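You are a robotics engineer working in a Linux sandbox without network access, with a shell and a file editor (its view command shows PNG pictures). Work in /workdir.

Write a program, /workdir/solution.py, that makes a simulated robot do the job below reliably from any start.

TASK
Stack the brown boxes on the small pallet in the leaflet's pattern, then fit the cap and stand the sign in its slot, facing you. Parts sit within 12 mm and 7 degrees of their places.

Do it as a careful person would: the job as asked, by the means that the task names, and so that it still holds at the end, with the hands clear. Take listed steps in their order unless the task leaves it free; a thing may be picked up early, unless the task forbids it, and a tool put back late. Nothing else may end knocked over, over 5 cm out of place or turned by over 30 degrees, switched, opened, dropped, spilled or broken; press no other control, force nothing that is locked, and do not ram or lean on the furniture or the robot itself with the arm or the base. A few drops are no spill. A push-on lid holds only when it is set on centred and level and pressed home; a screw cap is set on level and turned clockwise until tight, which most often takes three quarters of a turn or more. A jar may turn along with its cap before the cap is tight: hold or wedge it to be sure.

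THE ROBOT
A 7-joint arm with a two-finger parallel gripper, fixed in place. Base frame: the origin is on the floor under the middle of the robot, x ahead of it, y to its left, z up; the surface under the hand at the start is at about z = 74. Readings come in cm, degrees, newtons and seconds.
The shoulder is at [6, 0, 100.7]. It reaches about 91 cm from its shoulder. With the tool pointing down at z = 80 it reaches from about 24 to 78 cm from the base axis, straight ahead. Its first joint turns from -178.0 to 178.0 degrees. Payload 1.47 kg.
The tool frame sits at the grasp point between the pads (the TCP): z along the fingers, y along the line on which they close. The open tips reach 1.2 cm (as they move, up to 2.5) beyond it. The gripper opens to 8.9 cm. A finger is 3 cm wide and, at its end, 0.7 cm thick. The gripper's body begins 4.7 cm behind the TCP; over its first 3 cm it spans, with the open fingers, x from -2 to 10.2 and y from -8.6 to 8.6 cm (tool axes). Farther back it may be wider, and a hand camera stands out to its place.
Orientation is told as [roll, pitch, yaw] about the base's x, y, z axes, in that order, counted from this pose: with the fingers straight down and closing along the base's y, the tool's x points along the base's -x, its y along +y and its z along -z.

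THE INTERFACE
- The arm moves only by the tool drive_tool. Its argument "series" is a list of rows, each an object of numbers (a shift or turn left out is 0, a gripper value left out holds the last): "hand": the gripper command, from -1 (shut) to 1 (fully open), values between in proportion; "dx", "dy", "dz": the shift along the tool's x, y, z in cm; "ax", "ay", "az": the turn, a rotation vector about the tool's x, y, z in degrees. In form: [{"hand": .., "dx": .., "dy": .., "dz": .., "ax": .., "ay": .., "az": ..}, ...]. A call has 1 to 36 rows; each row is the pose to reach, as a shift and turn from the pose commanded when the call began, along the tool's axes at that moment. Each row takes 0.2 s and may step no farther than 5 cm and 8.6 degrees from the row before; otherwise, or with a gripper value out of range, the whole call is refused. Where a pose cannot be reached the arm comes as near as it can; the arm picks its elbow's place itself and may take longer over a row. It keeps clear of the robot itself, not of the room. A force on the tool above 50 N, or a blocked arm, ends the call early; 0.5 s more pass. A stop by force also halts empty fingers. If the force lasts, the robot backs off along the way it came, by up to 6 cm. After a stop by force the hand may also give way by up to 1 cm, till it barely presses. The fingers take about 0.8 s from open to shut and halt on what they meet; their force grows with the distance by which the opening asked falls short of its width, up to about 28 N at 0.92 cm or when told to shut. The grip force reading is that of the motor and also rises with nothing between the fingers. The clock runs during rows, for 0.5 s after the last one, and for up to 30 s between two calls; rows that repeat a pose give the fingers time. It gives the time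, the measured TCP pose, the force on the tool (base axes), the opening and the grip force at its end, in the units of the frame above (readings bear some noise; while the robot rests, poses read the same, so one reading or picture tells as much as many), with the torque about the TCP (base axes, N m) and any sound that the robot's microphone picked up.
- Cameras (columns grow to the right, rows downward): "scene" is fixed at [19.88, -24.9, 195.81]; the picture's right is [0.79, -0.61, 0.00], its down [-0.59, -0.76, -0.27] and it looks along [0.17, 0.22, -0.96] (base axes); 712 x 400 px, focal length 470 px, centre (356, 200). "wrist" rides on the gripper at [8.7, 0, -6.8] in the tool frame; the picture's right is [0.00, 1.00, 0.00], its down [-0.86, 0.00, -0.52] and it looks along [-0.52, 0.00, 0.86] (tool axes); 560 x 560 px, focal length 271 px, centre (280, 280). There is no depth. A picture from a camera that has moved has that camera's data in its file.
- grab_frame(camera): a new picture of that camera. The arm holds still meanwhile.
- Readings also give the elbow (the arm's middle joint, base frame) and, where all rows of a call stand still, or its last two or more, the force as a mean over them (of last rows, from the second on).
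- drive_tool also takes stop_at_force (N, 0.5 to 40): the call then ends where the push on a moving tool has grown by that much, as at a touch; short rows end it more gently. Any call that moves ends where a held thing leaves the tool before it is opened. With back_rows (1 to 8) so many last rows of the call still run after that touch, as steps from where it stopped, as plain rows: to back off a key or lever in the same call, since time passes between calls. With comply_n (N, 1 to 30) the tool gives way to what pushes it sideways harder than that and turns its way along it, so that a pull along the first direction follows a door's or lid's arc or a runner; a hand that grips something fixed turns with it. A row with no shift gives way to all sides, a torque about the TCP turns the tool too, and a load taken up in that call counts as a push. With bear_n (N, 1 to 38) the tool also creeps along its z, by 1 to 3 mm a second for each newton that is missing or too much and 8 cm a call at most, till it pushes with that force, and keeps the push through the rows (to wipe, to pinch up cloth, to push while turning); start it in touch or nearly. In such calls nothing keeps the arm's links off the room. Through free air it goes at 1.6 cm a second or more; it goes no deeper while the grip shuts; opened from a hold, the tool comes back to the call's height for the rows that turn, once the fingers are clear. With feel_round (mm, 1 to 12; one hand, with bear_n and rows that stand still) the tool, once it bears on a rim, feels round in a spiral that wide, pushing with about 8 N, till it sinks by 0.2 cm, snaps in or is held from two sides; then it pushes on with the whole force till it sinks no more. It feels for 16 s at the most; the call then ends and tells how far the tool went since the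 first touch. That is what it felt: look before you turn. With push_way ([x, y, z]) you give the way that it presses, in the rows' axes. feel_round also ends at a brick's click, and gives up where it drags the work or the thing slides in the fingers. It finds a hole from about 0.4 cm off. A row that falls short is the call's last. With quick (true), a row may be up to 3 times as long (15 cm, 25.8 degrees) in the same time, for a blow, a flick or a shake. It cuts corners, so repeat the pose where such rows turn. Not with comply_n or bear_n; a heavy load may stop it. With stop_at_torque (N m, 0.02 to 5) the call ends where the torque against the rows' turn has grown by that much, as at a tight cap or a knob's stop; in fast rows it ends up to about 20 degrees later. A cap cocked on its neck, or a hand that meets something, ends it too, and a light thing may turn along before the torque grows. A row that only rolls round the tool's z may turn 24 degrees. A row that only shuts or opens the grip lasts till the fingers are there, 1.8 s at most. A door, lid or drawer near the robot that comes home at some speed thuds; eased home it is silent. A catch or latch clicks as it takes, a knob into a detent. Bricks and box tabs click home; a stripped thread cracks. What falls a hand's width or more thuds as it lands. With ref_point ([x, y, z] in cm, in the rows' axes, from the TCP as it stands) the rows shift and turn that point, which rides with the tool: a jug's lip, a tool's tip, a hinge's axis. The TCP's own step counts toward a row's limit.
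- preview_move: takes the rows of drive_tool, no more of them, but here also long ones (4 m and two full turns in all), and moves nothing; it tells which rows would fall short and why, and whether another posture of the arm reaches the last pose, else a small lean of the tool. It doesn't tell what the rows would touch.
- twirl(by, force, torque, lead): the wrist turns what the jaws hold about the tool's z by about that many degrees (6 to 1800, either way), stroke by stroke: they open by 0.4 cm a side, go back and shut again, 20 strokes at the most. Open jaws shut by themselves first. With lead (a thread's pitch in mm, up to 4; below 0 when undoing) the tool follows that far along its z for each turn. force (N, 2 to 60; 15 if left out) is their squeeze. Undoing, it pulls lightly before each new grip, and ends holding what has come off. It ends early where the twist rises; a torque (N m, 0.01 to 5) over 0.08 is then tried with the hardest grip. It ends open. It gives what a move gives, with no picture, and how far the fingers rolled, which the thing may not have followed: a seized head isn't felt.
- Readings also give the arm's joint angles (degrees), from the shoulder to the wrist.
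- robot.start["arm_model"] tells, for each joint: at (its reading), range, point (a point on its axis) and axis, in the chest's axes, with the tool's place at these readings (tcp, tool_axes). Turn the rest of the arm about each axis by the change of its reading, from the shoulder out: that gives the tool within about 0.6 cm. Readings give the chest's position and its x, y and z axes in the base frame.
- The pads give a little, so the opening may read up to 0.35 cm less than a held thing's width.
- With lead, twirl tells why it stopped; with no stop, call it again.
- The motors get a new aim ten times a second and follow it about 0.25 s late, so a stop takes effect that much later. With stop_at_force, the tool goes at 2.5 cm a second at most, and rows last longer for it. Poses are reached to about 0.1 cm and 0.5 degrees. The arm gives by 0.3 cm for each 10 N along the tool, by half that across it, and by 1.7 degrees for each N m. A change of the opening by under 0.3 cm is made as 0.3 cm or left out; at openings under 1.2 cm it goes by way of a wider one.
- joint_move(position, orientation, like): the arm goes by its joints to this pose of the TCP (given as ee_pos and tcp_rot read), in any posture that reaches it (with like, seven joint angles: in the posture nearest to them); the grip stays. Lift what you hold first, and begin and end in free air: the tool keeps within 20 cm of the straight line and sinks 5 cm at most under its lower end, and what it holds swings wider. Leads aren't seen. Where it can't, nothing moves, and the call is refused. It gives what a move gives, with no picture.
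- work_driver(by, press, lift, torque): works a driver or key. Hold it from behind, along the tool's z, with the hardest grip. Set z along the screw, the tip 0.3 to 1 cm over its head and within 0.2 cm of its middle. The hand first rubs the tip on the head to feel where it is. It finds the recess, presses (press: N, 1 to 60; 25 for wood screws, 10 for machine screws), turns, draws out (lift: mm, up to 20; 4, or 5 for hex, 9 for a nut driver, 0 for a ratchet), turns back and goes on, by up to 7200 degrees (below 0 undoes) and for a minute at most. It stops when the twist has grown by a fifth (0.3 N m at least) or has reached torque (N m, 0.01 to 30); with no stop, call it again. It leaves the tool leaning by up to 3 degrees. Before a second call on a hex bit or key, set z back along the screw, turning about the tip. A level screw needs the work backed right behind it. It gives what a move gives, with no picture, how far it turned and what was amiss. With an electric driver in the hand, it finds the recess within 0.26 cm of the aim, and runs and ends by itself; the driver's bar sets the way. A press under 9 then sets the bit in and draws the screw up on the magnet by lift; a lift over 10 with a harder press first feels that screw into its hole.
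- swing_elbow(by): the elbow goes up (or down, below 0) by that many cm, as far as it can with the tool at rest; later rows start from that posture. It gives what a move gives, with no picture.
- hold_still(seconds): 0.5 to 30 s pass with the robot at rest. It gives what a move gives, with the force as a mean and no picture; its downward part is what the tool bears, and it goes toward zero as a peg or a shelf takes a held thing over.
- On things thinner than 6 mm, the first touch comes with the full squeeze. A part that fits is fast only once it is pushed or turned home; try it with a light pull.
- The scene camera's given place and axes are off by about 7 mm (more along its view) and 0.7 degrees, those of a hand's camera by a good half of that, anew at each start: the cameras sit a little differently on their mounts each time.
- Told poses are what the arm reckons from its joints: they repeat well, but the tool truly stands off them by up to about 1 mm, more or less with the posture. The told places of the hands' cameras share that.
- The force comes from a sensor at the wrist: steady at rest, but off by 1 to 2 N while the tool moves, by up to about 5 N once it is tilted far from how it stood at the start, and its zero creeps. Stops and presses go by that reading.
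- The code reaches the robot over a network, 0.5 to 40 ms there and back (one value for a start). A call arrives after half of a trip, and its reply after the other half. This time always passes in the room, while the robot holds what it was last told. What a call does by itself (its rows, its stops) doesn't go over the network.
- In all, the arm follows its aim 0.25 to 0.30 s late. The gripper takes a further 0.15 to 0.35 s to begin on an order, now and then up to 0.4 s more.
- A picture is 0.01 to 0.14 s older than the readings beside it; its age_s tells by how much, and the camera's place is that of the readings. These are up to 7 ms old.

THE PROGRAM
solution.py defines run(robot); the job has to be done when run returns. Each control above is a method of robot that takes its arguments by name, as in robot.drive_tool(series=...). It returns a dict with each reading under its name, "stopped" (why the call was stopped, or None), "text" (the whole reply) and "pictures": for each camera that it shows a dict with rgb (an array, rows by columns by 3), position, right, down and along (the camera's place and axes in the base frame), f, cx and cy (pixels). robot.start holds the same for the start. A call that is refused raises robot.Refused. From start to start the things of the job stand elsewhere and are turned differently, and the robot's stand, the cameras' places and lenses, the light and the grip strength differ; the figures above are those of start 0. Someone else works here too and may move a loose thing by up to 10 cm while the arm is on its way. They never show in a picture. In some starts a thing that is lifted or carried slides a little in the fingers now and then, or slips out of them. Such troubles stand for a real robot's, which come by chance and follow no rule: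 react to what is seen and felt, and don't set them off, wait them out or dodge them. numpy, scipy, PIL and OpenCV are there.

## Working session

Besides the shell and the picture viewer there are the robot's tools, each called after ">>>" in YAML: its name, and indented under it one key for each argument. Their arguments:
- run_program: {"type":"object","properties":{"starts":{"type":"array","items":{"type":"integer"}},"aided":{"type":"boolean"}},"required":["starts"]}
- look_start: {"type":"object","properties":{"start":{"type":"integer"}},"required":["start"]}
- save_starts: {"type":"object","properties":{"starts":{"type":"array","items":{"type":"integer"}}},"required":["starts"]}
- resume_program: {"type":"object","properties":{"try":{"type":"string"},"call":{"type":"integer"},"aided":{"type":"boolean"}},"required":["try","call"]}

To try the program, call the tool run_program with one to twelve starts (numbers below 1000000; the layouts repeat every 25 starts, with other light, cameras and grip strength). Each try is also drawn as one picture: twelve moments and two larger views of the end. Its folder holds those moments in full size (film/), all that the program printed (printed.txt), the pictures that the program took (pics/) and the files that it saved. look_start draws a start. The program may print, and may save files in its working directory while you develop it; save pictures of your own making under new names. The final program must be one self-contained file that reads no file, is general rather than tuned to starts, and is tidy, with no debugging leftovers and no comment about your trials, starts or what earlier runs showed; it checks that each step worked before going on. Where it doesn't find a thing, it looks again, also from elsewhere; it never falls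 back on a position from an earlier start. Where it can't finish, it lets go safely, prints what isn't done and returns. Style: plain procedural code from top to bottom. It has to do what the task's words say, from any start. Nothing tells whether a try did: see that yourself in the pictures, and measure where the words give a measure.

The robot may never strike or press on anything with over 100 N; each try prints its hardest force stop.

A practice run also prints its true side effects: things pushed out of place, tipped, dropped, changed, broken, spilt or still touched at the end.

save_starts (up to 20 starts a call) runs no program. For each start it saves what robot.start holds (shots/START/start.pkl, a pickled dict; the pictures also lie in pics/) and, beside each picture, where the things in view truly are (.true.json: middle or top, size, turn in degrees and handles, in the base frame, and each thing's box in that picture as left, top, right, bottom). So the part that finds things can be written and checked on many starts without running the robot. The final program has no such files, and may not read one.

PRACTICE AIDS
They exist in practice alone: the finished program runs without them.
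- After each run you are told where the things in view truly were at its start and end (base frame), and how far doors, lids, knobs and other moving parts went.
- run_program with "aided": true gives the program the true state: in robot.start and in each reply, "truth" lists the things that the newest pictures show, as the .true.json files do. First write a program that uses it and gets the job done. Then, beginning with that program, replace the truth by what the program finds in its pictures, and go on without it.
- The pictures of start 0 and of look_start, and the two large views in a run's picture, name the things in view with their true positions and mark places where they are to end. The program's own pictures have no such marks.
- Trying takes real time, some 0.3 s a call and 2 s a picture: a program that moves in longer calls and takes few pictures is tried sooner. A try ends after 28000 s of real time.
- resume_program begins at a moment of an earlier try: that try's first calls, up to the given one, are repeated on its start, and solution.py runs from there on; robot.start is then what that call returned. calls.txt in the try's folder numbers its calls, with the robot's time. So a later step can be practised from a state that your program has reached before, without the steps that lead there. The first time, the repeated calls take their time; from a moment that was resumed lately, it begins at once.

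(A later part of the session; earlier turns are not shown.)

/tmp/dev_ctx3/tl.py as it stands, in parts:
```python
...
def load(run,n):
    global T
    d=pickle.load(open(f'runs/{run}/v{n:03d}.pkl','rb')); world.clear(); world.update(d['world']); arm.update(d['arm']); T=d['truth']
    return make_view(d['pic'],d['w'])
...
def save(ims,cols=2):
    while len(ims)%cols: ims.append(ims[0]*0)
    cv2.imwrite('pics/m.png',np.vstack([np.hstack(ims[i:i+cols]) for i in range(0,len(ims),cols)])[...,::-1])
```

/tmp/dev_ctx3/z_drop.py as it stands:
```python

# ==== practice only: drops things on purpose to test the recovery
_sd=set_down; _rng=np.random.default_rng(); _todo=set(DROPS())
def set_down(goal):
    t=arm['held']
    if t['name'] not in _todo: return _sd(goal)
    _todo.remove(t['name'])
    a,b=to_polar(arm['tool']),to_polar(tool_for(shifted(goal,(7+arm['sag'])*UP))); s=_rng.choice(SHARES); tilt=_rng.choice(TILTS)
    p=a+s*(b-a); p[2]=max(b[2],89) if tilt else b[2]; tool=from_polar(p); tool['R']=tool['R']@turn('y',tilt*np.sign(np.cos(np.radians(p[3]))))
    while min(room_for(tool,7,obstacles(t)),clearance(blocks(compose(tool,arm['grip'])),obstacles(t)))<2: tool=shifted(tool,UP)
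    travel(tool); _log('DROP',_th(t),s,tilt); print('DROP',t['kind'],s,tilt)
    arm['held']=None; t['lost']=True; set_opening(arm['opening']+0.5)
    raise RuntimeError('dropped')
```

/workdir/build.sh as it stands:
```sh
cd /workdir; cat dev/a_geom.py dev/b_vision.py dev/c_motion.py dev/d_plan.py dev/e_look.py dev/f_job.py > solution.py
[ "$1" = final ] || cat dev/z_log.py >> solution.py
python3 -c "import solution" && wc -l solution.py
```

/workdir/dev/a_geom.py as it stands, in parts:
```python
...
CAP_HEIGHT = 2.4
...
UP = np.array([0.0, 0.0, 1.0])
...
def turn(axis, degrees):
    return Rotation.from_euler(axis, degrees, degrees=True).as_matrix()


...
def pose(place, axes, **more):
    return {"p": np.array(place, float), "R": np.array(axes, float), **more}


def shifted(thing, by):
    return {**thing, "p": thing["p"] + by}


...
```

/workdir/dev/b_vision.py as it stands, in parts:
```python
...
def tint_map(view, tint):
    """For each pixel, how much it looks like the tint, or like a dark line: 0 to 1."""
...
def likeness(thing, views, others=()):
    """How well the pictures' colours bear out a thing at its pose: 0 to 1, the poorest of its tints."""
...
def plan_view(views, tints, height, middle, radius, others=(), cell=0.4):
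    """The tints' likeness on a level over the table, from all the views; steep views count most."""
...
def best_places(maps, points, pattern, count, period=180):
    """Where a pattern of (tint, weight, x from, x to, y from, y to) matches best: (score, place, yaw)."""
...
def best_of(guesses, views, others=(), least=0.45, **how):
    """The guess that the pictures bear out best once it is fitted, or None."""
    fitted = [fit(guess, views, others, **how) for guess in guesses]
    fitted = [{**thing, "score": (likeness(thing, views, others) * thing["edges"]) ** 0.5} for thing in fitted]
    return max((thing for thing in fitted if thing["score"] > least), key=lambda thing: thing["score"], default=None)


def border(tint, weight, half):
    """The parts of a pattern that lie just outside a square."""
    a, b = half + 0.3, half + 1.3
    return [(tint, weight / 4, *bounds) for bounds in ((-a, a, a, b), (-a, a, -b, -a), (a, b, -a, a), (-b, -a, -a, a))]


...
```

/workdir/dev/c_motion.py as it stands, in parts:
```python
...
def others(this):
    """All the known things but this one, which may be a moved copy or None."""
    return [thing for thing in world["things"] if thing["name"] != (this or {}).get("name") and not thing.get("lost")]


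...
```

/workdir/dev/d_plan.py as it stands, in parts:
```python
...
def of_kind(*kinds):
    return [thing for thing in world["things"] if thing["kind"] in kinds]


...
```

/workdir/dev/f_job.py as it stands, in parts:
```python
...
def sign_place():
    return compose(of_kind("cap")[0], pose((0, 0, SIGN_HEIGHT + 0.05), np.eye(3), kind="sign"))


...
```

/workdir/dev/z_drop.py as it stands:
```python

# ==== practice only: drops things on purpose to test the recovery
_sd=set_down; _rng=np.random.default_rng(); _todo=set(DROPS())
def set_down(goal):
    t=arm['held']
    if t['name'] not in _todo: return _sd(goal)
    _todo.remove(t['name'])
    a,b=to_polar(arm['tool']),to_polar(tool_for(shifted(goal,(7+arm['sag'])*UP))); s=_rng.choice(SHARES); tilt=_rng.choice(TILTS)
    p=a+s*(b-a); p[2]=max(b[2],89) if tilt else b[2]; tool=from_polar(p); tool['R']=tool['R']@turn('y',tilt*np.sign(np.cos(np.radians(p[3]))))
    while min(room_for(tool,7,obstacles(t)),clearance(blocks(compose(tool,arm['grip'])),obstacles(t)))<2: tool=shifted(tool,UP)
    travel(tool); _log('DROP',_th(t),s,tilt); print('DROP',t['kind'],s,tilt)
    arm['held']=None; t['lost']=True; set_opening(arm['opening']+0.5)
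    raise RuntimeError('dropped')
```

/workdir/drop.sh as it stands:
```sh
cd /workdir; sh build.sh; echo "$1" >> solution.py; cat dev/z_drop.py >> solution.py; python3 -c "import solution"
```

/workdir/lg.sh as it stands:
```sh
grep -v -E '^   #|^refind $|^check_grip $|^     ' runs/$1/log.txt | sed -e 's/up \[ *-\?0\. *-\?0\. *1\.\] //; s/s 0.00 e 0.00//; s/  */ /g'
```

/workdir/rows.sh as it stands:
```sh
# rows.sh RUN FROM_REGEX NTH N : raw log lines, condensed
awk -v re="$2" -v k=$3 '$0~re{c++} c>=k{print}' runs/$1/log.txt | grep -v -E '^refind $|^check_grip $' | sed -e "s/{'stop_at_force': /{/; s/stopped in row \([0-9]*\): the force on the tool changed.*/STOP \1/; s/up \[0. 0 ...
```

>>> run_program:
  starts: [212,221,201,203,204,207,208,215,217,219]

```text
start 212: the program ran to its end; ended at 598 s after 302 calls; force stops 0; side effects: none; picture: runs/019_start212/film.png
truly, at the start (base frame, cm): bell box middle [35.1, 17.6, 76.6], turned -70.0 degrees; bell box middle [31.5, 50.4, 76.6], turned 57.0 degrees; bell box middle [58.2, -4.0, 76.6], turned 22.0 degrees; bell box middle [17.1, 42.8, 76.6], turned 67.0 degrees; lamp box middle [45.2, 39.1, 76.1], turned 16.0 degrees; lamp box middle [24.1, 59.9, 76.1], turned 118.0 degrees; lamp box middle [44.9, 5.5, 76.1], turned 140.0 degrees; lamp box middle [80.4, -12.9, 76.1], turned -146.0 degrees; pad box middle [24.2, 29.7, 75.6], turned 102.0 degrees; pad box middle [57.3, 50.0, 75.6], turned -119.0 degrees; pad box middle [13.9, 54.2, 75.6], turned -138.0 degrees; pad box middle [67.7, -12.1, 75.6], turned 49.0 degrees; pallet cap middle [73.7, 11.5, 76.3], turned -50.0 degrees; header sign middle [84.5, -1.0, 78.5], turned 45.0 degrees; small pallet middle [53.0, 24.8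, 75.5], turned -45.0 degrees
truly, at the end (base frame, cm): bell box middle [50.8, 19.0, 79.6], turned 135.0 degrees; bell box middle [47.3, 27.0, 79.6], turned 45.0 degrees; lamp box middle [55.2, 19.0, 84.3], turned 45.0 degrees; pallet cap middle [53.1, 24.8, 89.7], turned -45.0 degrees; header sign middle [53.0, 24.9, 94.0], turned -45.0 degrees; small pallet middle [53.0, 24.8, 75.5], turned -45.0 degrees
Trouble: the bell is not where it was
Done.
calls 302 pics 80 cpu 64

start 221: the program ran to its end; ended at 603 s after 311 calls; force stops 0; side effects: none; picture: runs/019_start221/film.png
truly, at the start (base frame, cm): bell box middle [56.3, 17.7, 76.6], turned -12.0 degrees; bell box middle [64.9, 39.5, 76.6], turned 5.0 degrees; bell box middle [44.6, -21.3, 76.6], turned 158.0 degrees; bell box middle [43.8, 46.9, 76.6], turned 114.0 degrees; lamp box middle [81.5, 8.7, 76.1], turned -120.0 degrees; lamp box middle [48.4, 34.9, 76.1], turned -9.0 degrees; lamp box middle [69.5, -14.0, 76.1], turned 5.0 degrees; lamp box middle [47.6, -53.7, 76.1], turned 13.0 degrees; pad box middle [44.5, 26.2, 75.6], turned 3.0 degrees; pad box middle [62.9, 29.3, 75.6], turned 26.0 degrees; pad box middle [57.4, 51.7, 75.6], turned 1.0 degrees; pad box middle [45.7, -32.1, 75.6], turned -170.0 degrees; pallet cap middle [66.7, -28.1, 76.3], turned -85.0 degrees; header sign middle [64.0, -40.5, 78.5], turned 0.0 degrees; small pallet middle [60.0, 0.0, 75.5], turned -90.0 degrees
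truly, at the end (base frame, cm): bell box middle [57.6, 5.6, 79.6], turned 0.0 degrees; bell box middle [54.5, -2.5, 79.6], turned -90.0 degrees; pallet cap middle [60.2, 0.0, 89.7], turned 90.0 degrees; header sign middle [60.2, 0.0, 94.0], turned -90.0 degrees; small pallet middle [60.0, 0.0, 75.5], turned -90.0 degrees
Trouble: the bell is not where it was
Done.
calls 311 pics 80 cpu 58

start 201: the program ran to its end; ended at 626 s after 319 calls; force stops 0; side effects: none; picture: runs/019_start201/film.png
truly, at the start (base frame, cm): bell box middle [39.9, 19.1, 76.6], turned 154.0 degrees; bell box middle [32.7, 63.6, 76.6], turned 82.0 degrees; bell box middle [62.1, 0.4, 76.6], turned -135.0 degrees; bell box middle [2.0, 61.1, 76.6], turned 23.0 degrees; lamp box middle [26.9, 31.3, 76.1], turned -27.0 degrees; lamp box middle [13.7, 53.8, 76.1], turned -16.0 degrees; lamp box middle [51.4, 10.6, 76.1], turned 49.0 degrees; lamp box middle [73.9, -15.0, 76.1], turned 51.0 degrees; pad box middle [34.8, 42.4, 75.6], turned 28.0 degrees; pad box middle [59.7, 57.4, 75.6], turned 169.0 degrees; pad box middle [19.3, 68.2, 75.6], turned -166.0 degrees; pad box middle [92.8, 7.5, 75.6], turned 101.0 degrees; pallet cap middle [72.1, 21.6, 76.3], turned -138.0 degrees; header sign middle [81.0, 9.6, 78.5], turned 45.0 degrees; small pallet middle [49.5, 35.4, 75.5], turned -45.0 degrees
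truly, at the end (base frame, cm): bell box middle [47.3, 29.5, 79.6], turned 135.0 degrees; bell box middle [43.7, 37.5, 79.6], turned -135.0 degrees; lamp box middle [43.8, 33.1, 84.3], turned -45.0 degrees; pallet cap middle [49.6, 35.5, 89.7], turned 135.0 degrees; header sign middle [49.6, 35.5, 94.0], turned -45.0 degrees; small pallet middle [49.5, 35.4, 75.5], turned -45.0 degrees
Done.
calls 319 pics 80 cpu 60

start 203: the program ran to its end; ended at 634 s after 328 calls; force stops 0; side effects: none; picture: runs/019_start203/film.png
truly, at the start (base frame, cm): bell box middle [37.4, 4.9, 76.6], turned -12.0 degrees; bell box middle [62.2, 24.9, 76.6], turned 7.0 degrees; bell box middle [32.3, -6.5, 76.6], turned -75.0 degrees; bell box middle [43.7, 37.1, 76.6], turned 119.0 degrees; lamp box middle [53.0, 7.3, 76.1], turned 20.0 degrees; lamp box middle [36.3, 25.0, 76.1], turned 7.0 degrees; lamp box middle [34.3, -36.5, 76.1], turned -30.0 degrees; lamp box middle [36.4, -60.3, 76.1], turned -40.0 degrees; pad box middle [38.1, 15.1, 75.6], turned -33.0 degrees; pad box middle [57.3, 16.4, 75.6], turned -4.0 degrees; pad box middle [63.9, 39.8, 75.6], turned 123.0 degrees; pad box middle [59.9, -60.2, 75.6], turned -156.0 degrees; pallet cap middle [53.8, -33.0, 76.3], turned -95.0 degrees; header sign middle [54.0, -50.5, 78.5], turned 0.0 degrees; small pallet middle [50.0, -10.0, 75.5], turned -90.0 degrees
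truly, at the end (base frame, cm): bell box middle [47.5, -4.4, 79.6], turned 0.0 degrees; bell box middle [44.4, -12.7, 79.6], turned -90.0 degrees; pallet cap middle [50.0, -10.3, 89.7], turned -90.0 degrees; header sign middle [50.0, -10.2, 94.0], turned -90.0 degrees; small pallet middle [50.0, -10.0, 75.5], turned -90.0 degrees
Trouble: the lamp is not where it was
Done.
calls 328 pics 84 cpu 61

start 204: the program ran to its end; ended at 739 s after 373 calls; force stops 0; side effects: none; picture: runs/019_start204/film.png
truly, at the start (base frame, cm): bell box middle [30.7, -13.5, 76.6], turned -5.0 degrees; bell box middle [40.2, 6.4, 76.6], turned 16.0 degrees; bell box middle [33.3, -38.0, 76.6], turned 2.0 degrees; bell box middle [39.9, 34.3, 76.6], turned 146.0 degrees; lamp box middle [69.1, 32.2, 76.1], turned 116.0 degrees; lamp box middle [46.7, 23.9, 76.1], turned -179.0 degrees; lamp box middle [35.2, -27.5, 76.1], turned 20.0 degrees; lamp box middle [61.9, -57.8, 76.1], turned -130.0 degrees; pad box middle [40.5, 15.0, 75.6], turned 0.0 degrees; pad box middle [32.3, -5.2, 75.6], turned 167.0 degrees; pad box middle [58.4, 31.3, 75.6], turned 109.0 degrees; pad box middle [38.1, -50.7, 75.6], turned 155.0 degrees; pallet cap middle [52.1, -35.7, 76.3], turned -90.0 degrees; header sign middle [54.0, -50.5, 78.5], turned 0.0 degrees; small pallet middle [50.0, -10.0, 75.5], turned -90.0 degrees
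truly, at the end (base frame, cm): bell box middle [44.5, -12.7, 79.6], turned -90.0 degrees; bell box middle [47.6, -4.4, 79.6], turned 0.0 degrees; lamp box middle [44.4, -7.3, 84.3], turned 90.0 degrees; pallet cap middle [50.2, -10.0, 89.7], turned -90.0 degrees; header sign middle [50.2, -10.0, 94.0], turned -90.0 degrees; small pallet middle [50.0, -10.0, 75.5], turned -90.0 degrees
Trouble: the bell slipped out of the fingers
Trouble: the finger tips did not meet the lamp
Done.
calls 373 pics 97 cpu 71

start 207: the program ran to its end; ended at 744 s after 377 calls; force stops 0; side effects: none; picture: runs/019_start207/film.png
truly, at the start (base frame, cm): bell box middle [23.1, 43.8, 76.6], turned -66.0 degrees; bell box middle [46.0, 69.2, 76.6], turned -37.0 degrees; bell box middle [47.8, 16.7, 76.6], turned 23.0 degrees; bell box middle [8.1, 69.3, 76.6], turned 143.0 degrees; lamp box middle [34.3, 51.9, 76.1], turned -154.0 degrees; lamp box middle [3.4, 58.6, 76.1], turned -163.0 degrees; lamp box middle [31.6, 27.6, 76.1], turned 116.0 degrees; lamp box middle [69.6, -2.7, 76.1], turned 116.0 degrees; pad box middle [26.7, 62.2, 75.6], turned -131.0 degrees; pad box middle [12.7, 49.2, 75.6], turned 48.0 degrees; pad box middle [26.1, 77.9, 75.6], turned -26.0 degrees; pad box middle [58.0, -3.4, 75.6], turned 138.0 degrees; pallet cap middle [66.6, 26.4, 76.3], turned -153.0 degrees; header sign middle [77.4, 13.1, 78.5], turned 45.0 degrees; small pallet middle [46.0, 38.9, 75.5], turned -45.0 degrees
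truly, at the end (base frame, cm): bell box middle [43.9, 33.1, 79.6], turned 135.0 degrees; bell box middle [40.2, 41.0, 79.6], turned 45.0 degrees; lamp box middle [48.1, 33.1, 84.3], turned -135.0 degrees; pallet cap middle [46.0, 38.9, 89.7], turned 135.0 degrees; header sign middle [46.1, 38.9, 94.0], turned -45.0 degrees; small pallet middle [46.0, 38.9, 75.5], turned -45.0 degrees
Trouble: the pad slipped out of the fingers
Trouble: the cap is not where it was
Done.
calls 377 pics 98 cpu 71

start 208: the program ran to its end; ended at 639 s after 332 calls; force stops 0; side effects: none; picture: runs/019_start208/film.png
truly, at the start (base frame, cm): bell box middle [42.0, 10.4, 76.6], turned 85.0 degrees; bell box middle [57.6, 41.4, 76.6], turned -102.0 degrees; bell box middle [43.4, -8.1, 76.6], turned -47.0 degrees; bell box middle [42.7, 47.1, 76.6], turned 40.0 degrees; lamp box middle [76.7, 33.6, 76.1], turned 101.0 degrees; lamp box middle [45.8, 32.5, 76.1], turned -22.0 degrees; lamp box middle [43.9, -26.4, 76.1], turned -155.0 degrees; lamp box middle [66.1, -55.9, 76.1], turned 5.0 degrees; pad box middle [46.3, 23.3, 75.6], turned 8.0 degrees; pad box middle [54.5, 11.4, 75.6], turned -176.0 degrees; pad box middle [67.1, 21.0, 75.6], turned -71.0 degrees; pad box middle [44.3, -45.8, 75.6], turned -41.0 degrees; pallet cap middle [61.8, -30.4, 76.3], turned -85.0 degrees; header sign middle [64.0, -45.5, 78.5], turned 0.0 degrees; small pallet middle [60.0, -5.0, 75.5], turned -90.0 degrees
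truly, at the end (base frame, cm): bell box middle [54.5, -7.6, 79.6], turned -90.0 degrees; bell box middle [57.5, 0.6, 79.6], turned 0.0 degrees; bell box middle [65.7, -2.5, 79.6], turned -90.0 degrees; lamp box middle [54.4, -2.5, 84.3], turned -90.0 degrees; pallet cap middle [60.1, -5.0, 89.7], turned -90.0 degrees; header sign middle [60.1, -5.0, 94.0], turned -90.0 degrees; small pallet middle [60.0, -5.0, 75.5], turned -90.0 degrees
Trouble: the pad is not where it was
Done.
calls 332 pics 86 cpu 58

start 215: the program ran to its end; ended at 655 s after 332 calls; force stops 0; side effects: none; picture: runs/019_start215/film.png
truly, at the start (base frame, cm): bell box middle [32.2, 8.2, 76.6], turned 63.0 degrees; bell box middle [53.9, 35.3, 76.6], turned -23.0 degrees; bell box middle [33.3, -5.9, 76.6], turned -95.0 degrees; bell box middle [40.4, 50.0, 76.6], turned -96.0 degrees; lamp box middle [52.6, 18.0, 76.1], turned -14.0 degrees; lamp box middle [37.2, 32.2, 76.1], turned -177.0 degrees; lamp box middle [35.0, -18.9, 76.1], turned -171.0 degrees; lamp box middle [68.5, -45.4, 76.1], turned -135.0 degrees; pad box middle [37.2, 22.2, 75.6], turned 177.0 degrees; pad box middle [52.5, 26.3, 75.6], turned 3.0 degrees; pad box middle [71.8, 47.8, 75.6], turned -131.0 degrees; pad box middle [34.9, -47.7, 75.6], turned 34.0 degrees; pallet cap middle [55.2, -21.4, 76.3], turned -90.0 degrees; header sign middle [54.0, -40.5, 78.5], turned 0.0 degrees; small pallet middle [50.0, 0.0, 75.5], turned -90.0 degrees; leaflet middle [78.7, -14.5, 87.3], turned -83.0 degrees
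truly, at the end (base frame, cm): bell box middle [47.4, 5.6, 79.6], turned 0.0 degrees; bell box middle [44.5, -2.4, 79.6], turned 90.0 degrees; pallet cap middle [50.1, 0.0, 89.7], turned 90.0 degrees; header sign middle [50.1, 0.0, 94.0], turned -90.0 degrees; small pallet middle [50.0, 0.0, 75.5], turned -90.0 degrees
Trouble: the bell is not where it was
Done.
calls 332 pics 85 cpu 60

start 217: the program ran to its end; ended at 590 s after 300 calls; force stops 0; side effects: none; picture: runs/019_start217/film.png
truly, at the start (base frame, cm): bell box middle [23.9, 41.8, 76.6], turned 51.0 degrees; bell box middle [23.2, 75.3, 76.6], turned 64.0 degrees; bell box middle [52.1, 14.3, 76.6], turned -114.0 degrees; bell box middle [-0.4, 60.9, 76.6], turned 140.0 degrees; lamp box middle [30.1, 30.7, 76.1], turned 159.0 degrees; lamp box middle [9.8, 51.0, 76.1], turned 51.0 degrees; lamp box middle [40.1, 19.5, 76.1], turned 106.0 degrees; lamp box middle [74.4, -1.6, 76.1], turned 80.0 degrees; pad box middle [17.1, 46.5, 75.6], turned 43.0 degrees; pad box middle [28.6, 67.9, 75.6], turned -140.0 degrees; pad box middle [14.3, 81.2, 75.6], turned -158.0 degrees; pad box middle [62.3, 3.9, 75.6], turned 55.0 degrees; pallet cap middle [67.3, 24.2, 76.3], turned -49.0 degrees; header sign middle [77.4, 13.1, 78.5], turned 45.0 degrees
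truly, at the end (base frame, cm): bell box middle [43.9, 33.1, 79.6], turned -45.0 degrees; bell box middle [40.1, 41.1, 79.6], turned -135.0 degrees; lamp box middle [40.1, 36.9, 84.3], turned -45.0 degrees; lamp box middle [48.2, 33.1, 84.3], turned 45.0 degrees; pallet cap middle [46.0, 39.0, 89.7], turned 135.0 degrees; header sign middle [46.0, 39.0, 94.0], turned -45.0 degrees; small pallet middle [46.0, 38.9, 75.5], turned -45.0 degrees
Done.
calls 300 pics 76 cpu 62

start 219: the program ran to its end; ended at 599 s after 307 calls; force stops 0; side effects: none; picture: runs/019_start219/film.png
truly, at the start (base frame, cm): bell box middle [35.3, -11.8, 76.6], turned -143.0 degrees; bell box middle [78.6, -2.8, 76.6], turned 144.0 degrees; bell box middle [60.4, 11.6, 76.6], turned -5.0 degrees; lamp box middle [56.7, -44.1, 76.1], turned -133.0 degrees; lamp box middle [50.4, 4.1, 76.1], turned -57.0 degrees; lamp box middle [23.5, -23.2, 76.1], turned 26.0 degrees; lamp box middle [-2.8, -64.8, 76.1], turned -136.0 degrees; pad box middle [50.8, -19.3, 75.6], turned -126.0 degrees; pad box middle [56.7, -4.4, 75.6], turned 45.0 degrees; pad box middle [64.2, -19.1, 75.6], turned -153.0 degrees; pad box middle [-1.1, -52.6, 75.6], turned 135.0 degrees; pallet cap middle [20.2, -57.7, 76.3], turned -137.0 degrees; header sign middle [9.6, -66.8, 78.5], turned -45.0 degrees; small pallet middle [35.4, -35.3, 75.5], turned -135.0 degrees
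truly, at the end (base frame, cm): bell box middle [29.5, -33.2, 79.6], turned 45.0 degrees; bell box middle [37.5, -29.5, 79.6], turned -45.0 degrees; bell box middle [41.1, -37.5, 79.6], turned -135.0 degrees; lamp box middle [41.2, -33.3, 84.3], turned 135.0 degrees; lamp box middle [33.3, -29.5, 84.3], turned 45.0 degrees; pallet cap middle [35.4, -35.4, 89.7], turned -135.0 degrees; header sign middle [35.4, -35.3, 94.0], turned -135.0 degrees; small pallet middle [35.4, -35.4, 75.5], turned -135.0 degrees
Trouble: the bell is not where it was
Done.
calls 307 pics 80 cpu 56
```

```bash
cd /workdir && python3 dev/stats.py 019 | cut -c1-300; cat >> dev/z_drop.py <<'E'

_pu=pick_up
def pick_up(t,g):
    _pu(t,g)
    if t['kind']=='sign' and t['name'] in _todo: set_down(shifted(sign_place(),-2*UP))
E
sh drop.sh 'DROPS=lambda:[1,14]; SHARES=[.1,.3,.5,.65,.8,.92]; TILTS=[0]'
```

```text
019_start201 picks 14 ins 1 el 101 j7 131 F 5
019_start203 picks 15 ins 1 el 106 j7 142 F 4 !the lamp is not where it was found lamp8 [ 7.59 -1.77] z76.1 up [0. 0. 1.] miss pad11 0.48 miss pad11 0.43
019_start204 picks 17 ins 1 el 106 j7 142 F 4 slide bell3 [-0.03  1.91] -0.0   !the bell slipped out of the fingers found bell2 [0.03 0.06] z76.6 up [0. 0. 1.] !the finger tips did not meet the lamp found lamp7 [-3.83 -5.41] z76.1 up [0. 0. 1.] miss lamp9 0.54 miss pad10 0.55 slide lamp7 [-0.02  0.7
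019_start207 picks 17 ins 1 el 107 j7 129 F 5 miss lamp7 0.41 slide lamp6 [-0.14  0.65] 0.1   !the pad slipped out of the fingers found pad10 [-6.52  1.62] z75.6 up [0. 0. 1.] miss pad10 0.92 slide pad13 [0.05 0.18] -2.7   !the cap is not where it was found cap1 [ 5.84 -0.25] z76.4 up [0. 0. 1.]
019_start208 picks 16 ins 1 el 101 j7 146 F 5 slide lamp7 [0.01 0.28] 0.1   !the pad is not where it was found pad10 [9.52 1.2 ] z75.6 up [0. 0. 1.]
019_start212 picks 15 ins 1 el 105 j7 144 F 3 !the bell is not where it was found bell3 [9.12 1.76] z76.6 up [0. 0. 1.] slide pad12 [-0.11  0.32] 0.0  
019_start215 picks 15 ins 1 el 106 j7 157 F 4 !the bell is not where it was found bell2 [-4.32 -2.66] z76.6 up [0. 0. 1.] slide bell5 [0.02 1.28] 0.1   slide bell5 [0.01 0.6 ] 0.1   miss lamp8 0.50 slide pad12 [-0.07  0.22] -3.6  
019_start217 picks 14 ins 1 el 105 j7 133 F 4
019_start219 picks 15 ins 1 el 107 j7 135 F 2 !the bell is not where it was found bell5 [ 2.5  -4.68] z76.6 up [0. 0. 1.]
019_start221 picks 15 ins 2 el 107 j7 154 F 3 !the bell is not where it was found bell4 [-7.32  1.6 ] z76.6 up [0. 0. 1.] slide pad12 [0.02 0.12] -3.9  
scores [0.62 0.66 0.76 0.92]
1612 solution.py
```

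>>> run_program:
  starts: [0,2,5,6,10,11]
  aided: true

```text
start 0: the program ran to its end; ended at 1411 s after 603 calls; force stops 0; side effects: none; picture: runs/020_start0/film.png
truly, at the start (base frame, cm): bell box middle [73.0, 3.3, 76.6], turned -149.0 degrees; bell box middle [53.4, 46.3, 76.6], turned -176.0 degrees; bell box middle [35.2, -33.1, 76.6], turned 7.0 degrees; bell box middle [34.6, 41.4, 76.6], turned -104.0 degrees; lamp box middle [32.0, 6.0, 76.1], turned -112.0 degrees; lamp box middle [37.1, 30.6, 76.1], turned -3.0 degrees; lamp box middle [32.8, -18.9, 76.1], turned 145.0 degrees; lamp box middle [55.9, -55.4, 76.1], turned -28.0 degrees; pad box middle [38.9, 18.5, 75.6], turned -23.0 degrees; pad box middle [66.7, 18.2, 75.6], turned -16.0 degrees; pad box middle [57.0, 33.7, 75.6], turned 141.0 degrees; pad box middle [40.6, -45.8, 75.6], turned 100.0 degrees; pallet cap middle [54.7, -26.1, 76.3], turned -89.0 degrees; header sign middle [54.0, -45.5, 78.5], turned 0.0 degrees; small pallet middle [50.0, -5.0, 75.5], turned -90.0 degrees
truly, at the end (base frame, cm): bell box middle [52.7, -10.6, 79.6], turned 180.0 degrees; bell box middle [55.6, -2.5, 79.6], turned 90.0 degrees; bell box middle [44.4, -7.7, 79.6], turned -90.0 degrees; bell box middle [47.5, 0.6, 79.6], turned 180.0 degrees; lamp box middle [44.5, -2.6, 84.3], turned 90.0 degrees; lamp box middle [55.7, -7.7, 84.3], turned -90.0 degrees; lamp box middle [47.4, -10.6, 84.3], turned 180.0 degrees; lamp box middle [52.7, 0.6, 84.3], turned 0.0 degrees; pad box middle [44.4, -7.6, 88.0], turned -90.0 degrees; pad box middle [52.6, -10.6, 88.0], turned 0.0 degrees; pad box middle [55.6, -2.4, 88.0], turned 90.0 degrees; pad box middle [47.4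, 0.6, 88.0], turned -180.0 degrees; pallet cap middle [52.5, -30.0, 76.3], turned 93.0 degrees; header sign middle [54.0, -45.5, 78.5], turned 0.0 degrees
DROP cap 0.65 0
Trouble: dropped
Trouble: the cap was not found
Trouble: the cap was not found
Trouble: the cap was not found
Trouble: the cap was not found
Trouble: the cap was not found
Not done: fitting the cap, standing the sign
calls 603 pics 216 cpu 312

start 2: the program ran to its end; ended at 1360 s after 611 calls; force stops 0; side effects: none; picture: runs/020_start2/film.png
truly, at the start (base frame, cm): bell box middle [37.2, 3.2, 76.6], turned 11.0 degrees; bell box middle [50.9, 20.0, 76.6], turned -177.0 degrees; bell box middle [31.4, -31.1, 76.6], turned 60.0 degrees; bell box middle [35.3, 37.0, 76.6], turned 68.0 degrees; lamp box middle [65.8, 4.3, 76.1], turned -177.0 degrees; lamp box middle [36.5, 22.6, 76.1], turned -102.0 degrees; lamp box middle [32.9, -8.7, 76.1], turned -90.0 degrees; lamp box middle [41.3, -65.1, 76.1], turned -168.0 degrees; pad box middle [34.3, 11.0, 75.6], turned 3.0 degrees; pad box middle [50.8, 4.3, 75.6], turned 20.0 degrees; pad box middle [63.3, 25.5, 75.6], turned 105.0 degrees; pad box middle [35.8, -45.9, 75.6], turned -28.0 degrees; pallet cap middle [53.1, -41.8, 76.3], turned -95.0 degrees; header sign middle [54.0, -55.5, 78.5], turned 0.0 degrees; small pallet middle [50.0, -15.0, 75.5], turned -90.0 degrees
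truly, at the end (base frame, cm): bell box middle [44.4, -17.7, 79.6], turned -90.0 degrees; bell box middle [47.5, -9.4, 79.6], turned -180.0 degrees; lamp box middle [47.5, -20.6, 84.3], turned -180.0 degrees; lamp box middle [44.4, -12.5, 84.3], turned -90.0 degrees; pad box middle [44.4, -17.6, 88.0], turned -90.0 degrees; pad box middle [47.5, -9.4, 88.0], turned 0.0 degrees; pad box middle [55.6, -12.4, 88.0], turned -90.0 degrees; pallet cap middle [51.2, -17.3, 91.6], turned -91.0 degrees; header sign middle [54.0, -55.5, 78.5], turned 0.0 degrees
DROP cap 0.92 0
Trouble: dropped
Trouble: the cap was not found
Trouble: the lamp was not found
Trouble: the lamp was not found
Trouble: the lamp was not found
Trouble: the lamp was not found
Trouble: the lamp was not found
Not done: placing a bell box, placing a bell box, placing a bell box, placing a bell box, placing a lamp box, placing a lamp box, placing a lamp box, placing a lamp box, placing a pad box, placing a pad box, placing a pad box, placing a pad box, fitting the cap, standing the sign
calls 611 pics 215 cpu 276

start 5: the program ran to its end; ended at 602 s after 307 calls; force stops 0; side effects: none; picture: runs/020_start5/film.png
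truly, at the start (base frame, cm): bell box middle [32.1, -12.1, 76.6], turned -59.0 degrees; bell box middle [55.6, 25.7, 76.6], turned 8.0 degrees; bell box middle [39.6, -33.6, 76.6], turned 12.0 degrees; bell box middle [36.6, 34.1, 76.6], turned -151.0 degrees; lamp box middle [44.2, 5.0, 76.1], turned -3.0 degrees; lamp box middle [62.0, 8.2, 76.1], turned -13.0 degrees; lamp box middle [31.5, 5.9, 76.1], turned 133.0 degrees; lamp box middle [36.8, -60.3, 76.1], turned 0.0 degrees; pad box middle [39.9, 19.7, 75.6], turned 40.0 degrees; pad box middle [52.1, 42.4, 75.6], turned 158.0 degrees; pad box middle [50.1, 33.4, 75.6], turned 5.0 degrees; pad box middle [35.1, -47.0, 75.6], turned 30.0 degrees; pallet cap middle [57.7, -39.5, 76.3], turned 86.0 degrees; header sign middle [54.0, -50.5, 78.5], turned 0.0 degrees; small pallet middle [50.0, -10.0, 75.5], turned -90.0 degrees
truly, at the end (base frame, cm): bell box middle [44.5, -12.7, 79.6], turned -90.0 degrees; bell box middle [52.7, -15.6, 79.6], turned 0.0 degrees; bell box middle [55.7, -7.4, 79.6], turned -90.0 degrees; lamp box middle [47.5, -15.6, 84.3], turned 0.0 degrees; pallet cap middle [50.2, -10.0, 89.7], turned 90.0 degrees; header sign middle [61.2, -24.3, 74.9], turned 13.0 degrees; small pallet middle [50.0, -10.0, 75.5], turned -90.0 degrees; leaflet middle [80.0, -28.0, 87.3], turned -94.0 degrees
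DROP cap 0.1 0
Trouble: dropped
DROP sign 0.65 0
Trouble: dropped
Trouble: there is no way to grip the sign
Trouble: there is no way to grip the sign
Trouble: there is no way to grip the sign
Trouble: there is no way to grip the sign
Trouble: there is no way to grip the sign
Not done: standing the sign
calls 307 pics 80 cpu 66

start 6: the program ran to its end; ended at 905 s after 423 calls; force stops 0; side effects: none; picture: runs/020_start6/film.png
truly, at the start (base frame, cm): bell box middle [44.4, 20.8, 76.6], turned 180.0 degrees; bell box middle [43.6, 48.6, 76.6], turned 3.0 degrees; bell box middle [40.5, -29.5, 76.6], turned 9.0 degrees; bell box middle [45.2, 31.8, 76.6], turned 17.0 degrees; lamp box middle [60.9, 10.5, 76.1], turned -21.0 degrees; lamp box middle [31.4, 32.6, 76.1], turned 13.0 degrees; lamp box middle [33.8, -21.4, 76.1], turned -9.0 degrees; lamp box middle [37.6, -54.3, 76.1], turned 50.0 degrees; pad box middle [35.0, 10.3, 75.6], turned 104.0 degrees; pad box middle [61.7, 26.6, 75.6], turned -56.0 degrees; pad box middle [70.9, 40.1, 75.6], turned -13.0 degrees; pad box middle [32.4, -40.7, 75.6], turned -68.0 degrees; pallet cap middle [57.3, -30.8, 76.3], turned -175.0 degrees; header sign middle [54.0, -45.5, 78.5], turned 0.0 degrees; small pallet middle [50.0, -5.0, 75.5], turned -90.0 degrees; leaflet middle [81.4, -20.4, 87.3], turned -94.0 degrees
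truly, at the end (base frame, cm): bell box middle [47.5, 0.7, 79.6], turned 0.0 degrees; lamp box middle [47.5, -10.6, 84.3], turned 0.0 degrees; lamp box middle [52.6, 0.6, 84.3], turned -180.0 degrees; pad box middle [44.4, -7.6, 88.0], turned -90.0 degrees; pad box middle [55.5, -2.4, 88.0], turned -90.0 degrees; pad box middle [47.4, 0.6, 88.0], turned 0.0 degrees; pallet cap middle [51.5, -7.1, 91.6], turned 97.0 degrees; header sign middle [54.0, -45.5, 78.5], turned 0.0 degrees
DROP cap 0.92 0
Trouble: dropped
Trouble: the pad was not found
Trouble: the pad was not found
Trouble: the pad was not found
Trouble: the pad was not found
Trouble: the pad was not found
Not done: placing a pad box, placing a pad box, placing a pad box, fitting the cap, standing the sign
calls 423 pics 139 cpu 144

start 10: the program ran to its end; ended at 783 s after 393 calls; force stops 0; side effects: none; picture: runs/020_start10/film.png
truly, at the start (base frame, cm): bell box middle [30.2, 23.0, 76.6], turned -53.0 degrees; bell box middle [19.3, 61.5, 76.6], turned 38.0 degrees; bell box middle [50.4, 7.6, 76.6], turned 45.0 degrees; bell box middle [31.5, 68.3, 76.6], turned 102.0 degrees; lamp box middle [18.4, 42.2, 76.1], turned 109.0 degrees; lamp box middle [7.0, 54.9, 76.1], turned 31.0 degrees; lamp box middle [40.6, 10.6, 76.1], turned 80.0 degrees; lamp box middle [63.5, -2.9, 76.1], turned -54.0 degrees; pad box middle [-4.4, 62.0, 75.6], turned 101.0 degrees; pad box middle [34.3, 48.8, 75.6], turned 61.0 degrees; pad box middle [15.8, 72.5, 75.6], turned 9.0 degrees; pad box middle [86.0, 6.1, 75.6], turned -155.0 degrees; pallet cap middle [65.8, 23.6, 76.3], turned -41.0 degrees; header sign middle [73.9, 9.6, 78.5], turned 45.0 degrees; small pallet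 middle [42.4, 35.4, 75.5], turned -45.0 degrees
truly, at the end (base frame, cm): bell box middle [40.4, 29.7, 79.6], turned 135.0 degrees; bell box middle [36.8, 37.7, 79.6], turned 45.0 degrees; bell box middle [48.3, 33.6, 79.6], turned 45.0 degrees; lamp box middle [44.7, 29.8, 84.3], turned 45.0 degrees; lamp box middle [36.6, 33.4, 84.3], turned 135.0 degrees; pallet cap middle [42.5, 35.6, 89.7], turned 135.0 degrees; header sign middle [42.6, 35.5, 94.0], turned -45.0 degrees; small pallet middle [42.4, 35.4, 75.5], turned -45.0 degrees
Trouble: the lamp is not where it was
DROP cap 0.3 0
Trouble: dropped
DROP sign 0.1 0
Trouble: dropped
Trouble: the sign is not where it was
Done.
calls 393 pics 98 cpu 74

start 11: the program ran to its end; ended at 607 s after 301 calls; force stops 0; side effects: none; picture: runs/020_start11/film.png
truly, at the start (base frame, cm): bell box middle [30.6, 37.1, 76.6], turned 42.0 degrees; bell box middle [-0.3, 54.7, 76.6], turned 32.0 degrees; bell box middle [57.8, -0.8, 76.6], turned 39.0 degrees; bell box middle [20.3, 49.3, 76.6], turned -125.0 degrees; lamp box middle [43.5, 57.7, 76.1], turned 101.0 degrees; lamp box middle [16.7, 35.5, 76.1], turned -32.0 degrees; lamp box middle [52.1, 4.6, 76.1], turned 54.0 degrees; lamp box middle [81.3, -10.4, 76.1], turned -17.0 degrees; pad box middle [33.6, 17.8, 75.6], turned -64.0 degrees; pad box middle [12.5, 65.5, 75.6], turned 25.0 degrees; pad box middle [28.8, 68.3, 75.6], turned 45.0 degrees; pad box middle [66.8, -9.1, 75.6], turned 41.0 degrees; pallet cap middle [69.6, 13.5, 76.3], turned 31.0 degrees; header sign middle [81.0, 2.5, 78.5], turned 45.0 degrees; small pallet middle [49.5, 28.3, 75.5], turned -45.0 degrees; leaflet middle [86.6, 34.8, 87.3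], turned -52.0 degrees
truly, at the end (base frame, cm): bell box middle [55.4, 26.2, 79.6], turned 45.0 degrees; bell box middle [51.8, 34.1, 79.6], turned -45.0 degrees; lamp box middle [55.4, 30.5, 84.3], turned -45.0 degrees; pallet cap middle [49.6, 28.3, 89.7], turned -45.0 degrees; header sign middle [65.3, 16.4, 74.2], turned 15.0 degrees; leaflet middle [86.6, 34.8, 87.3], turned -52.0 degrees; small pallet middle [49.5, 28.3, 75.5], turned -45.0 degrees
DROP cap 0.1 0
Trouble: dropped
DROP sign 0.5 0
Trouble: dropped
Trouble: there is no way to grip the sign
Trouble: there is no way to grip the sign
Trouble: there is no way to grip the sign
Trouble: there is no way to grip the sign
Trouble: there is no way to grip the sign
Not done: standing the sign
calls 301 pics 80 cpu 67
```

```bash
cd /workdir && for s in 0 2 6; do echo == $s; sh rows.sh 020_start$s '^DROP cap' 1 75 | grep -v -E '^ # [0-9]+ [0-9]' | sed 's/^ # [0-9]* pic /p/' | tr '\n' '|' | cut -c1-1300; echo; done; for s in 5 11; do sh lg.sh 020_start$s | grep 'search -> sign'; done
```

```text
== 0
DROP cap1 [ 52.68 -11.79 97.52] 90.4 s 0.92 e 0.88 0.65 0|TROUBLE dropped|search cap1 [ 52.68 -11.79 97.52] 90.4 s 0.92 e 0.88|p67|p68|p69|p70|refind -> True pad10 [47.54 0.58 88. ] -179.7 s 0.92 e 0.97 moved [ 0.02 -0. 0. ] miss 0.04 ERR [ 0.14 -0.02 -0. ] 0 tilt 0|refind -> True pad11 [ 52.66 -10.66 88. ] 179.8 s 0.96 e 0.96 moved [-0.03 0.01 0. ] miss 0.03 ERR [ 0.06 -0.06 -0. ] -0 tilt 0|refind -> True pad12 [55.7 -2.51 88. ] 90.1 s 0.92 e 0.93 moved [ 0. -0.04 0. ] miss 0.04 ERR [ 0.1 -0.11 -0. ] 0 tilt 0|refind -> True pad13 [44.49 -7.66 88. ] 90.4 s 0.96 e 0.96 moved [0. 0. 0.] miss 0.01 ERR [ 0.09 -0.06 -0. ] 0 tilt 0|p71|p72|p73|p74|p75|p76|p77|p78|p79|p80|p81|p82|p83|p84|p85|p86|p87|p88|p89|p90|p91|p92|p93|p94|p95|p96|TROUBLE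 the cap was not found|search cap1 [ 52.68 -11.79 97.52] 90.4 s 0.92 e 0.88|

== 2
DROP cap1 [ 50.86 -16.71 97.73] 90.0 s 0.78 e 0.63 0.92 0|TROUBLE dropped|search cap1 [ 50.86 -16.71 97.73] 90.0 s 0.78 e 0.63|p71|p72|p73|p74|refind -> False pad10 [ 55.69 -12.27 88. ] 90.5 s 0.98 e 1.00 moved [0. 0. 0.] miss 0.00 ERR [0.09 0.13 0. ] 0 tilt 0|refind -> False pad11 [47.61 -9.24 88. ] -0.1 s 0.98 e 1.00 moved [0. 0. 0.] miss 0.00 ERR [0.11 0.16 0. ] -0 tilt 0|refind -> False pad12 [ 44.45 -17.47 88. ] -90.4 s 0.98 e 0.98 moved [0. 0. 0.] miss 0.00 ERR [0.05 0.13 0. ] -0 tilt 0|refind -> False pad13 [ 52.94 -20.41 88. ] 0.2 s 0.98 e 1.00 moved [0. 0. 0.] miss 0.00 ERR [0.04 0.19 0. ] 0 tilt 0|p75|p76|p77|p78|p79|p80|p81|p82|p83|TROUBLE the cap was not found|search cap1 [ 50.86 -16.71 97.73] 90.0 s 0.78 e 0.63|p84|p85|p86|p87|refind -> False lamp6 [52.71 -9.22 84.3 ] 0.1 s 0.98 e 1.00 moved [0. 0. 0.] miss 0.00 ERR [0.11 0.18 0. ] 0 tilt 0|refind -> False lamp7 [ 44.44 -12.36 84.3 ] 90.2 s 0.99 e 1.00 moved [0. 0. 0.] miss 0.00 ERR [0.04 0.14 0. ] 0 tilt 0|refind -> False lamp8 [ 55.78 -17.43 84.3 ] -89.7 s 0.98 e 1.00 moved [0. 0. 0.] miss 0.00 ERR [0.08 0.17 0. ] 0 tilt 0|refind -> False lamp9 [ 47.67 -20.39 84.3 ] 0.3 s 0.99 e 1.00 moved [0. 0. 0.] miss 0.00 ERR [0.17 0.21 0. ] 0 tilt 0|p88|p89|p90|p91|p92|p93|p94|p95|p96|p97|

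== 6
DROP cap1 [50.98 -6.75 97.59] -82.2 up [-0. -0. 1.] s 0.95 e 0.94 0.92 0|TROUBLE dropped|search cap1 [50.98 -6.75 97.59] -82.2 up [-0. -0. 1.] s 0.95 e 0.94|p67|p68|p69|p70|refind -> False pad10 [47.45 0.54 88. ] 180.0 s 0.96 e 0.97 moved [0. 0. 0.] miss 0.00 ERR [ 0.05 -0.06 0. ] -0 tilt 0|refind -> False pad11 [44.34 -7.71 88. ] -90.0 s 0.96 e 0.96 moved [0. 0. 0.] miss 0.00 ERR [-8.26 2.89 0. ] 90 tilt 0|refind -> False pad12 [ 52.62 -10.69 88. ] -179.9 s 0.97 e 0.98 moved [0. 0. 0.] miss 0.00 ERR [ 0.02 -0.09 0. ] 0 tilt 0|refind -> False pad13 [55.49 -2.5 88. ] 90.3 s 0.95 e 0.97 moved [0. 0. 0.] miss 0.00 ERR [-0.01 -0.1 0. ] 0 tilt 0|search -> cap1 [51.49 -7.18 91.7 ] 97.5 up [0.15 0.13 0.98] s 0.95 e 0.97 ERR [-0.02 -0.07 0.02] 1 tilt 12|search pad10 [47.45 0.54 88. ] 180.0 s 0.96 e 0.97|p71|p72|p73|p74|refind -> True cap1 [51.51 -7.21 91.7 ] 97.5 up [0.15 0.13 0.98] s 0.97 e 0.99 moved [ 0.01 -0.03 0. ] miss 0.04 ERR [-0. -0.1 0.02] 0 tilt 12|search -> pad10 [47.46 0.54 88. ] -0.1 s 0.95 e 0.95 ERR [ 0.06 -0.06 0. ] -0 tilt 0|search pad11 [44.34 -7.71 88. ] -90.0 s 0.96 e 0.96|p75|p76|p77|p78|refind -> True cap1 [51.49 -7.17 91.7 ] 97.4 up [0.15 0.13 0.98] s 0.97 e 0.99 moved [-0.02 0.03 0. ] miss 0.06 ERR [-0.02 -0.06 0.02] 0 tilt 12|p79|p80|p81|p82|p83|p84|p85|p86|p87|

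search -> sign14 [ 62.21 -28.22 74.18] -167.2 up [-0. -0.98 -0.18] s 1.00 e 1.00 ERR [0.11 0.02 0.01] -0 tilt 100
search -> sign14 [66.52 12.46 74.22] 14.9 up [0. 1. 0.] s 0.97 e 0.97 ERR [0.17 0.03 0.01] -0 tilt 90
```

```bash
cd /workdir && cat > t.py <<'E'
exec(open('dev/tl.py').read())
ims=[]
for r,n0 in (('020_start0',67),('020_start2',71)):
    vs=[load(r,n) for n in range(n0,n0+4)]; cap=of_kind('cap')[0]; rest=others(cap)
    x=[t for t in T if t['name']=='pallet cap'][0]; print(x['centre'],x['tilt'])
    g=pose(np.array(x['centre'])+.1*UP,turn('z',x['yaw']),kind='cap')
    b=best_of([g],vs,rest,0); print(b['score'],b['edges'],[round(likeness(b,[v],rest),2) for v in vs])
    pattern = [("brown", 1.0, -8.75, 8.75, -8.75, 8.75), ("dark", -1.0, -8, 8, -8, 8)] + border("brown", -0.7, 8.75)
    print(best_places(*plan_view(vs, ("brown", "dark"), CAP_HEIGHT, cap['p'], 24), pattern, 5, 90))
    ims+=[cv2.resize((v['rgb']-8).clip(0,255).astype(np.uint8),(350,350)) for v in vs]
    if n0==67: ims+=[cv2.resize((np.dstack([tint_map(v,'brown'),tint_map(v,'grey'),tint_map(v,'bell')])*255).astype(np.uint8),(350,350)) for v in vs]
save(ims,4)
E
python3 t.py
```

```text
[52.5, -30.0, 76.3] 180Traceback (most recent call last):
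  File "/workdir/t.py", line 7, in <module>
    b=best_of([g],vs,rest,0); print(b['score'],b['edges'],[round(likeness(b,[v],rest),2) for v in vs])
                                    ~^^^^^^^^^
TypeError: 'NoneType' object is not subscriptable
```

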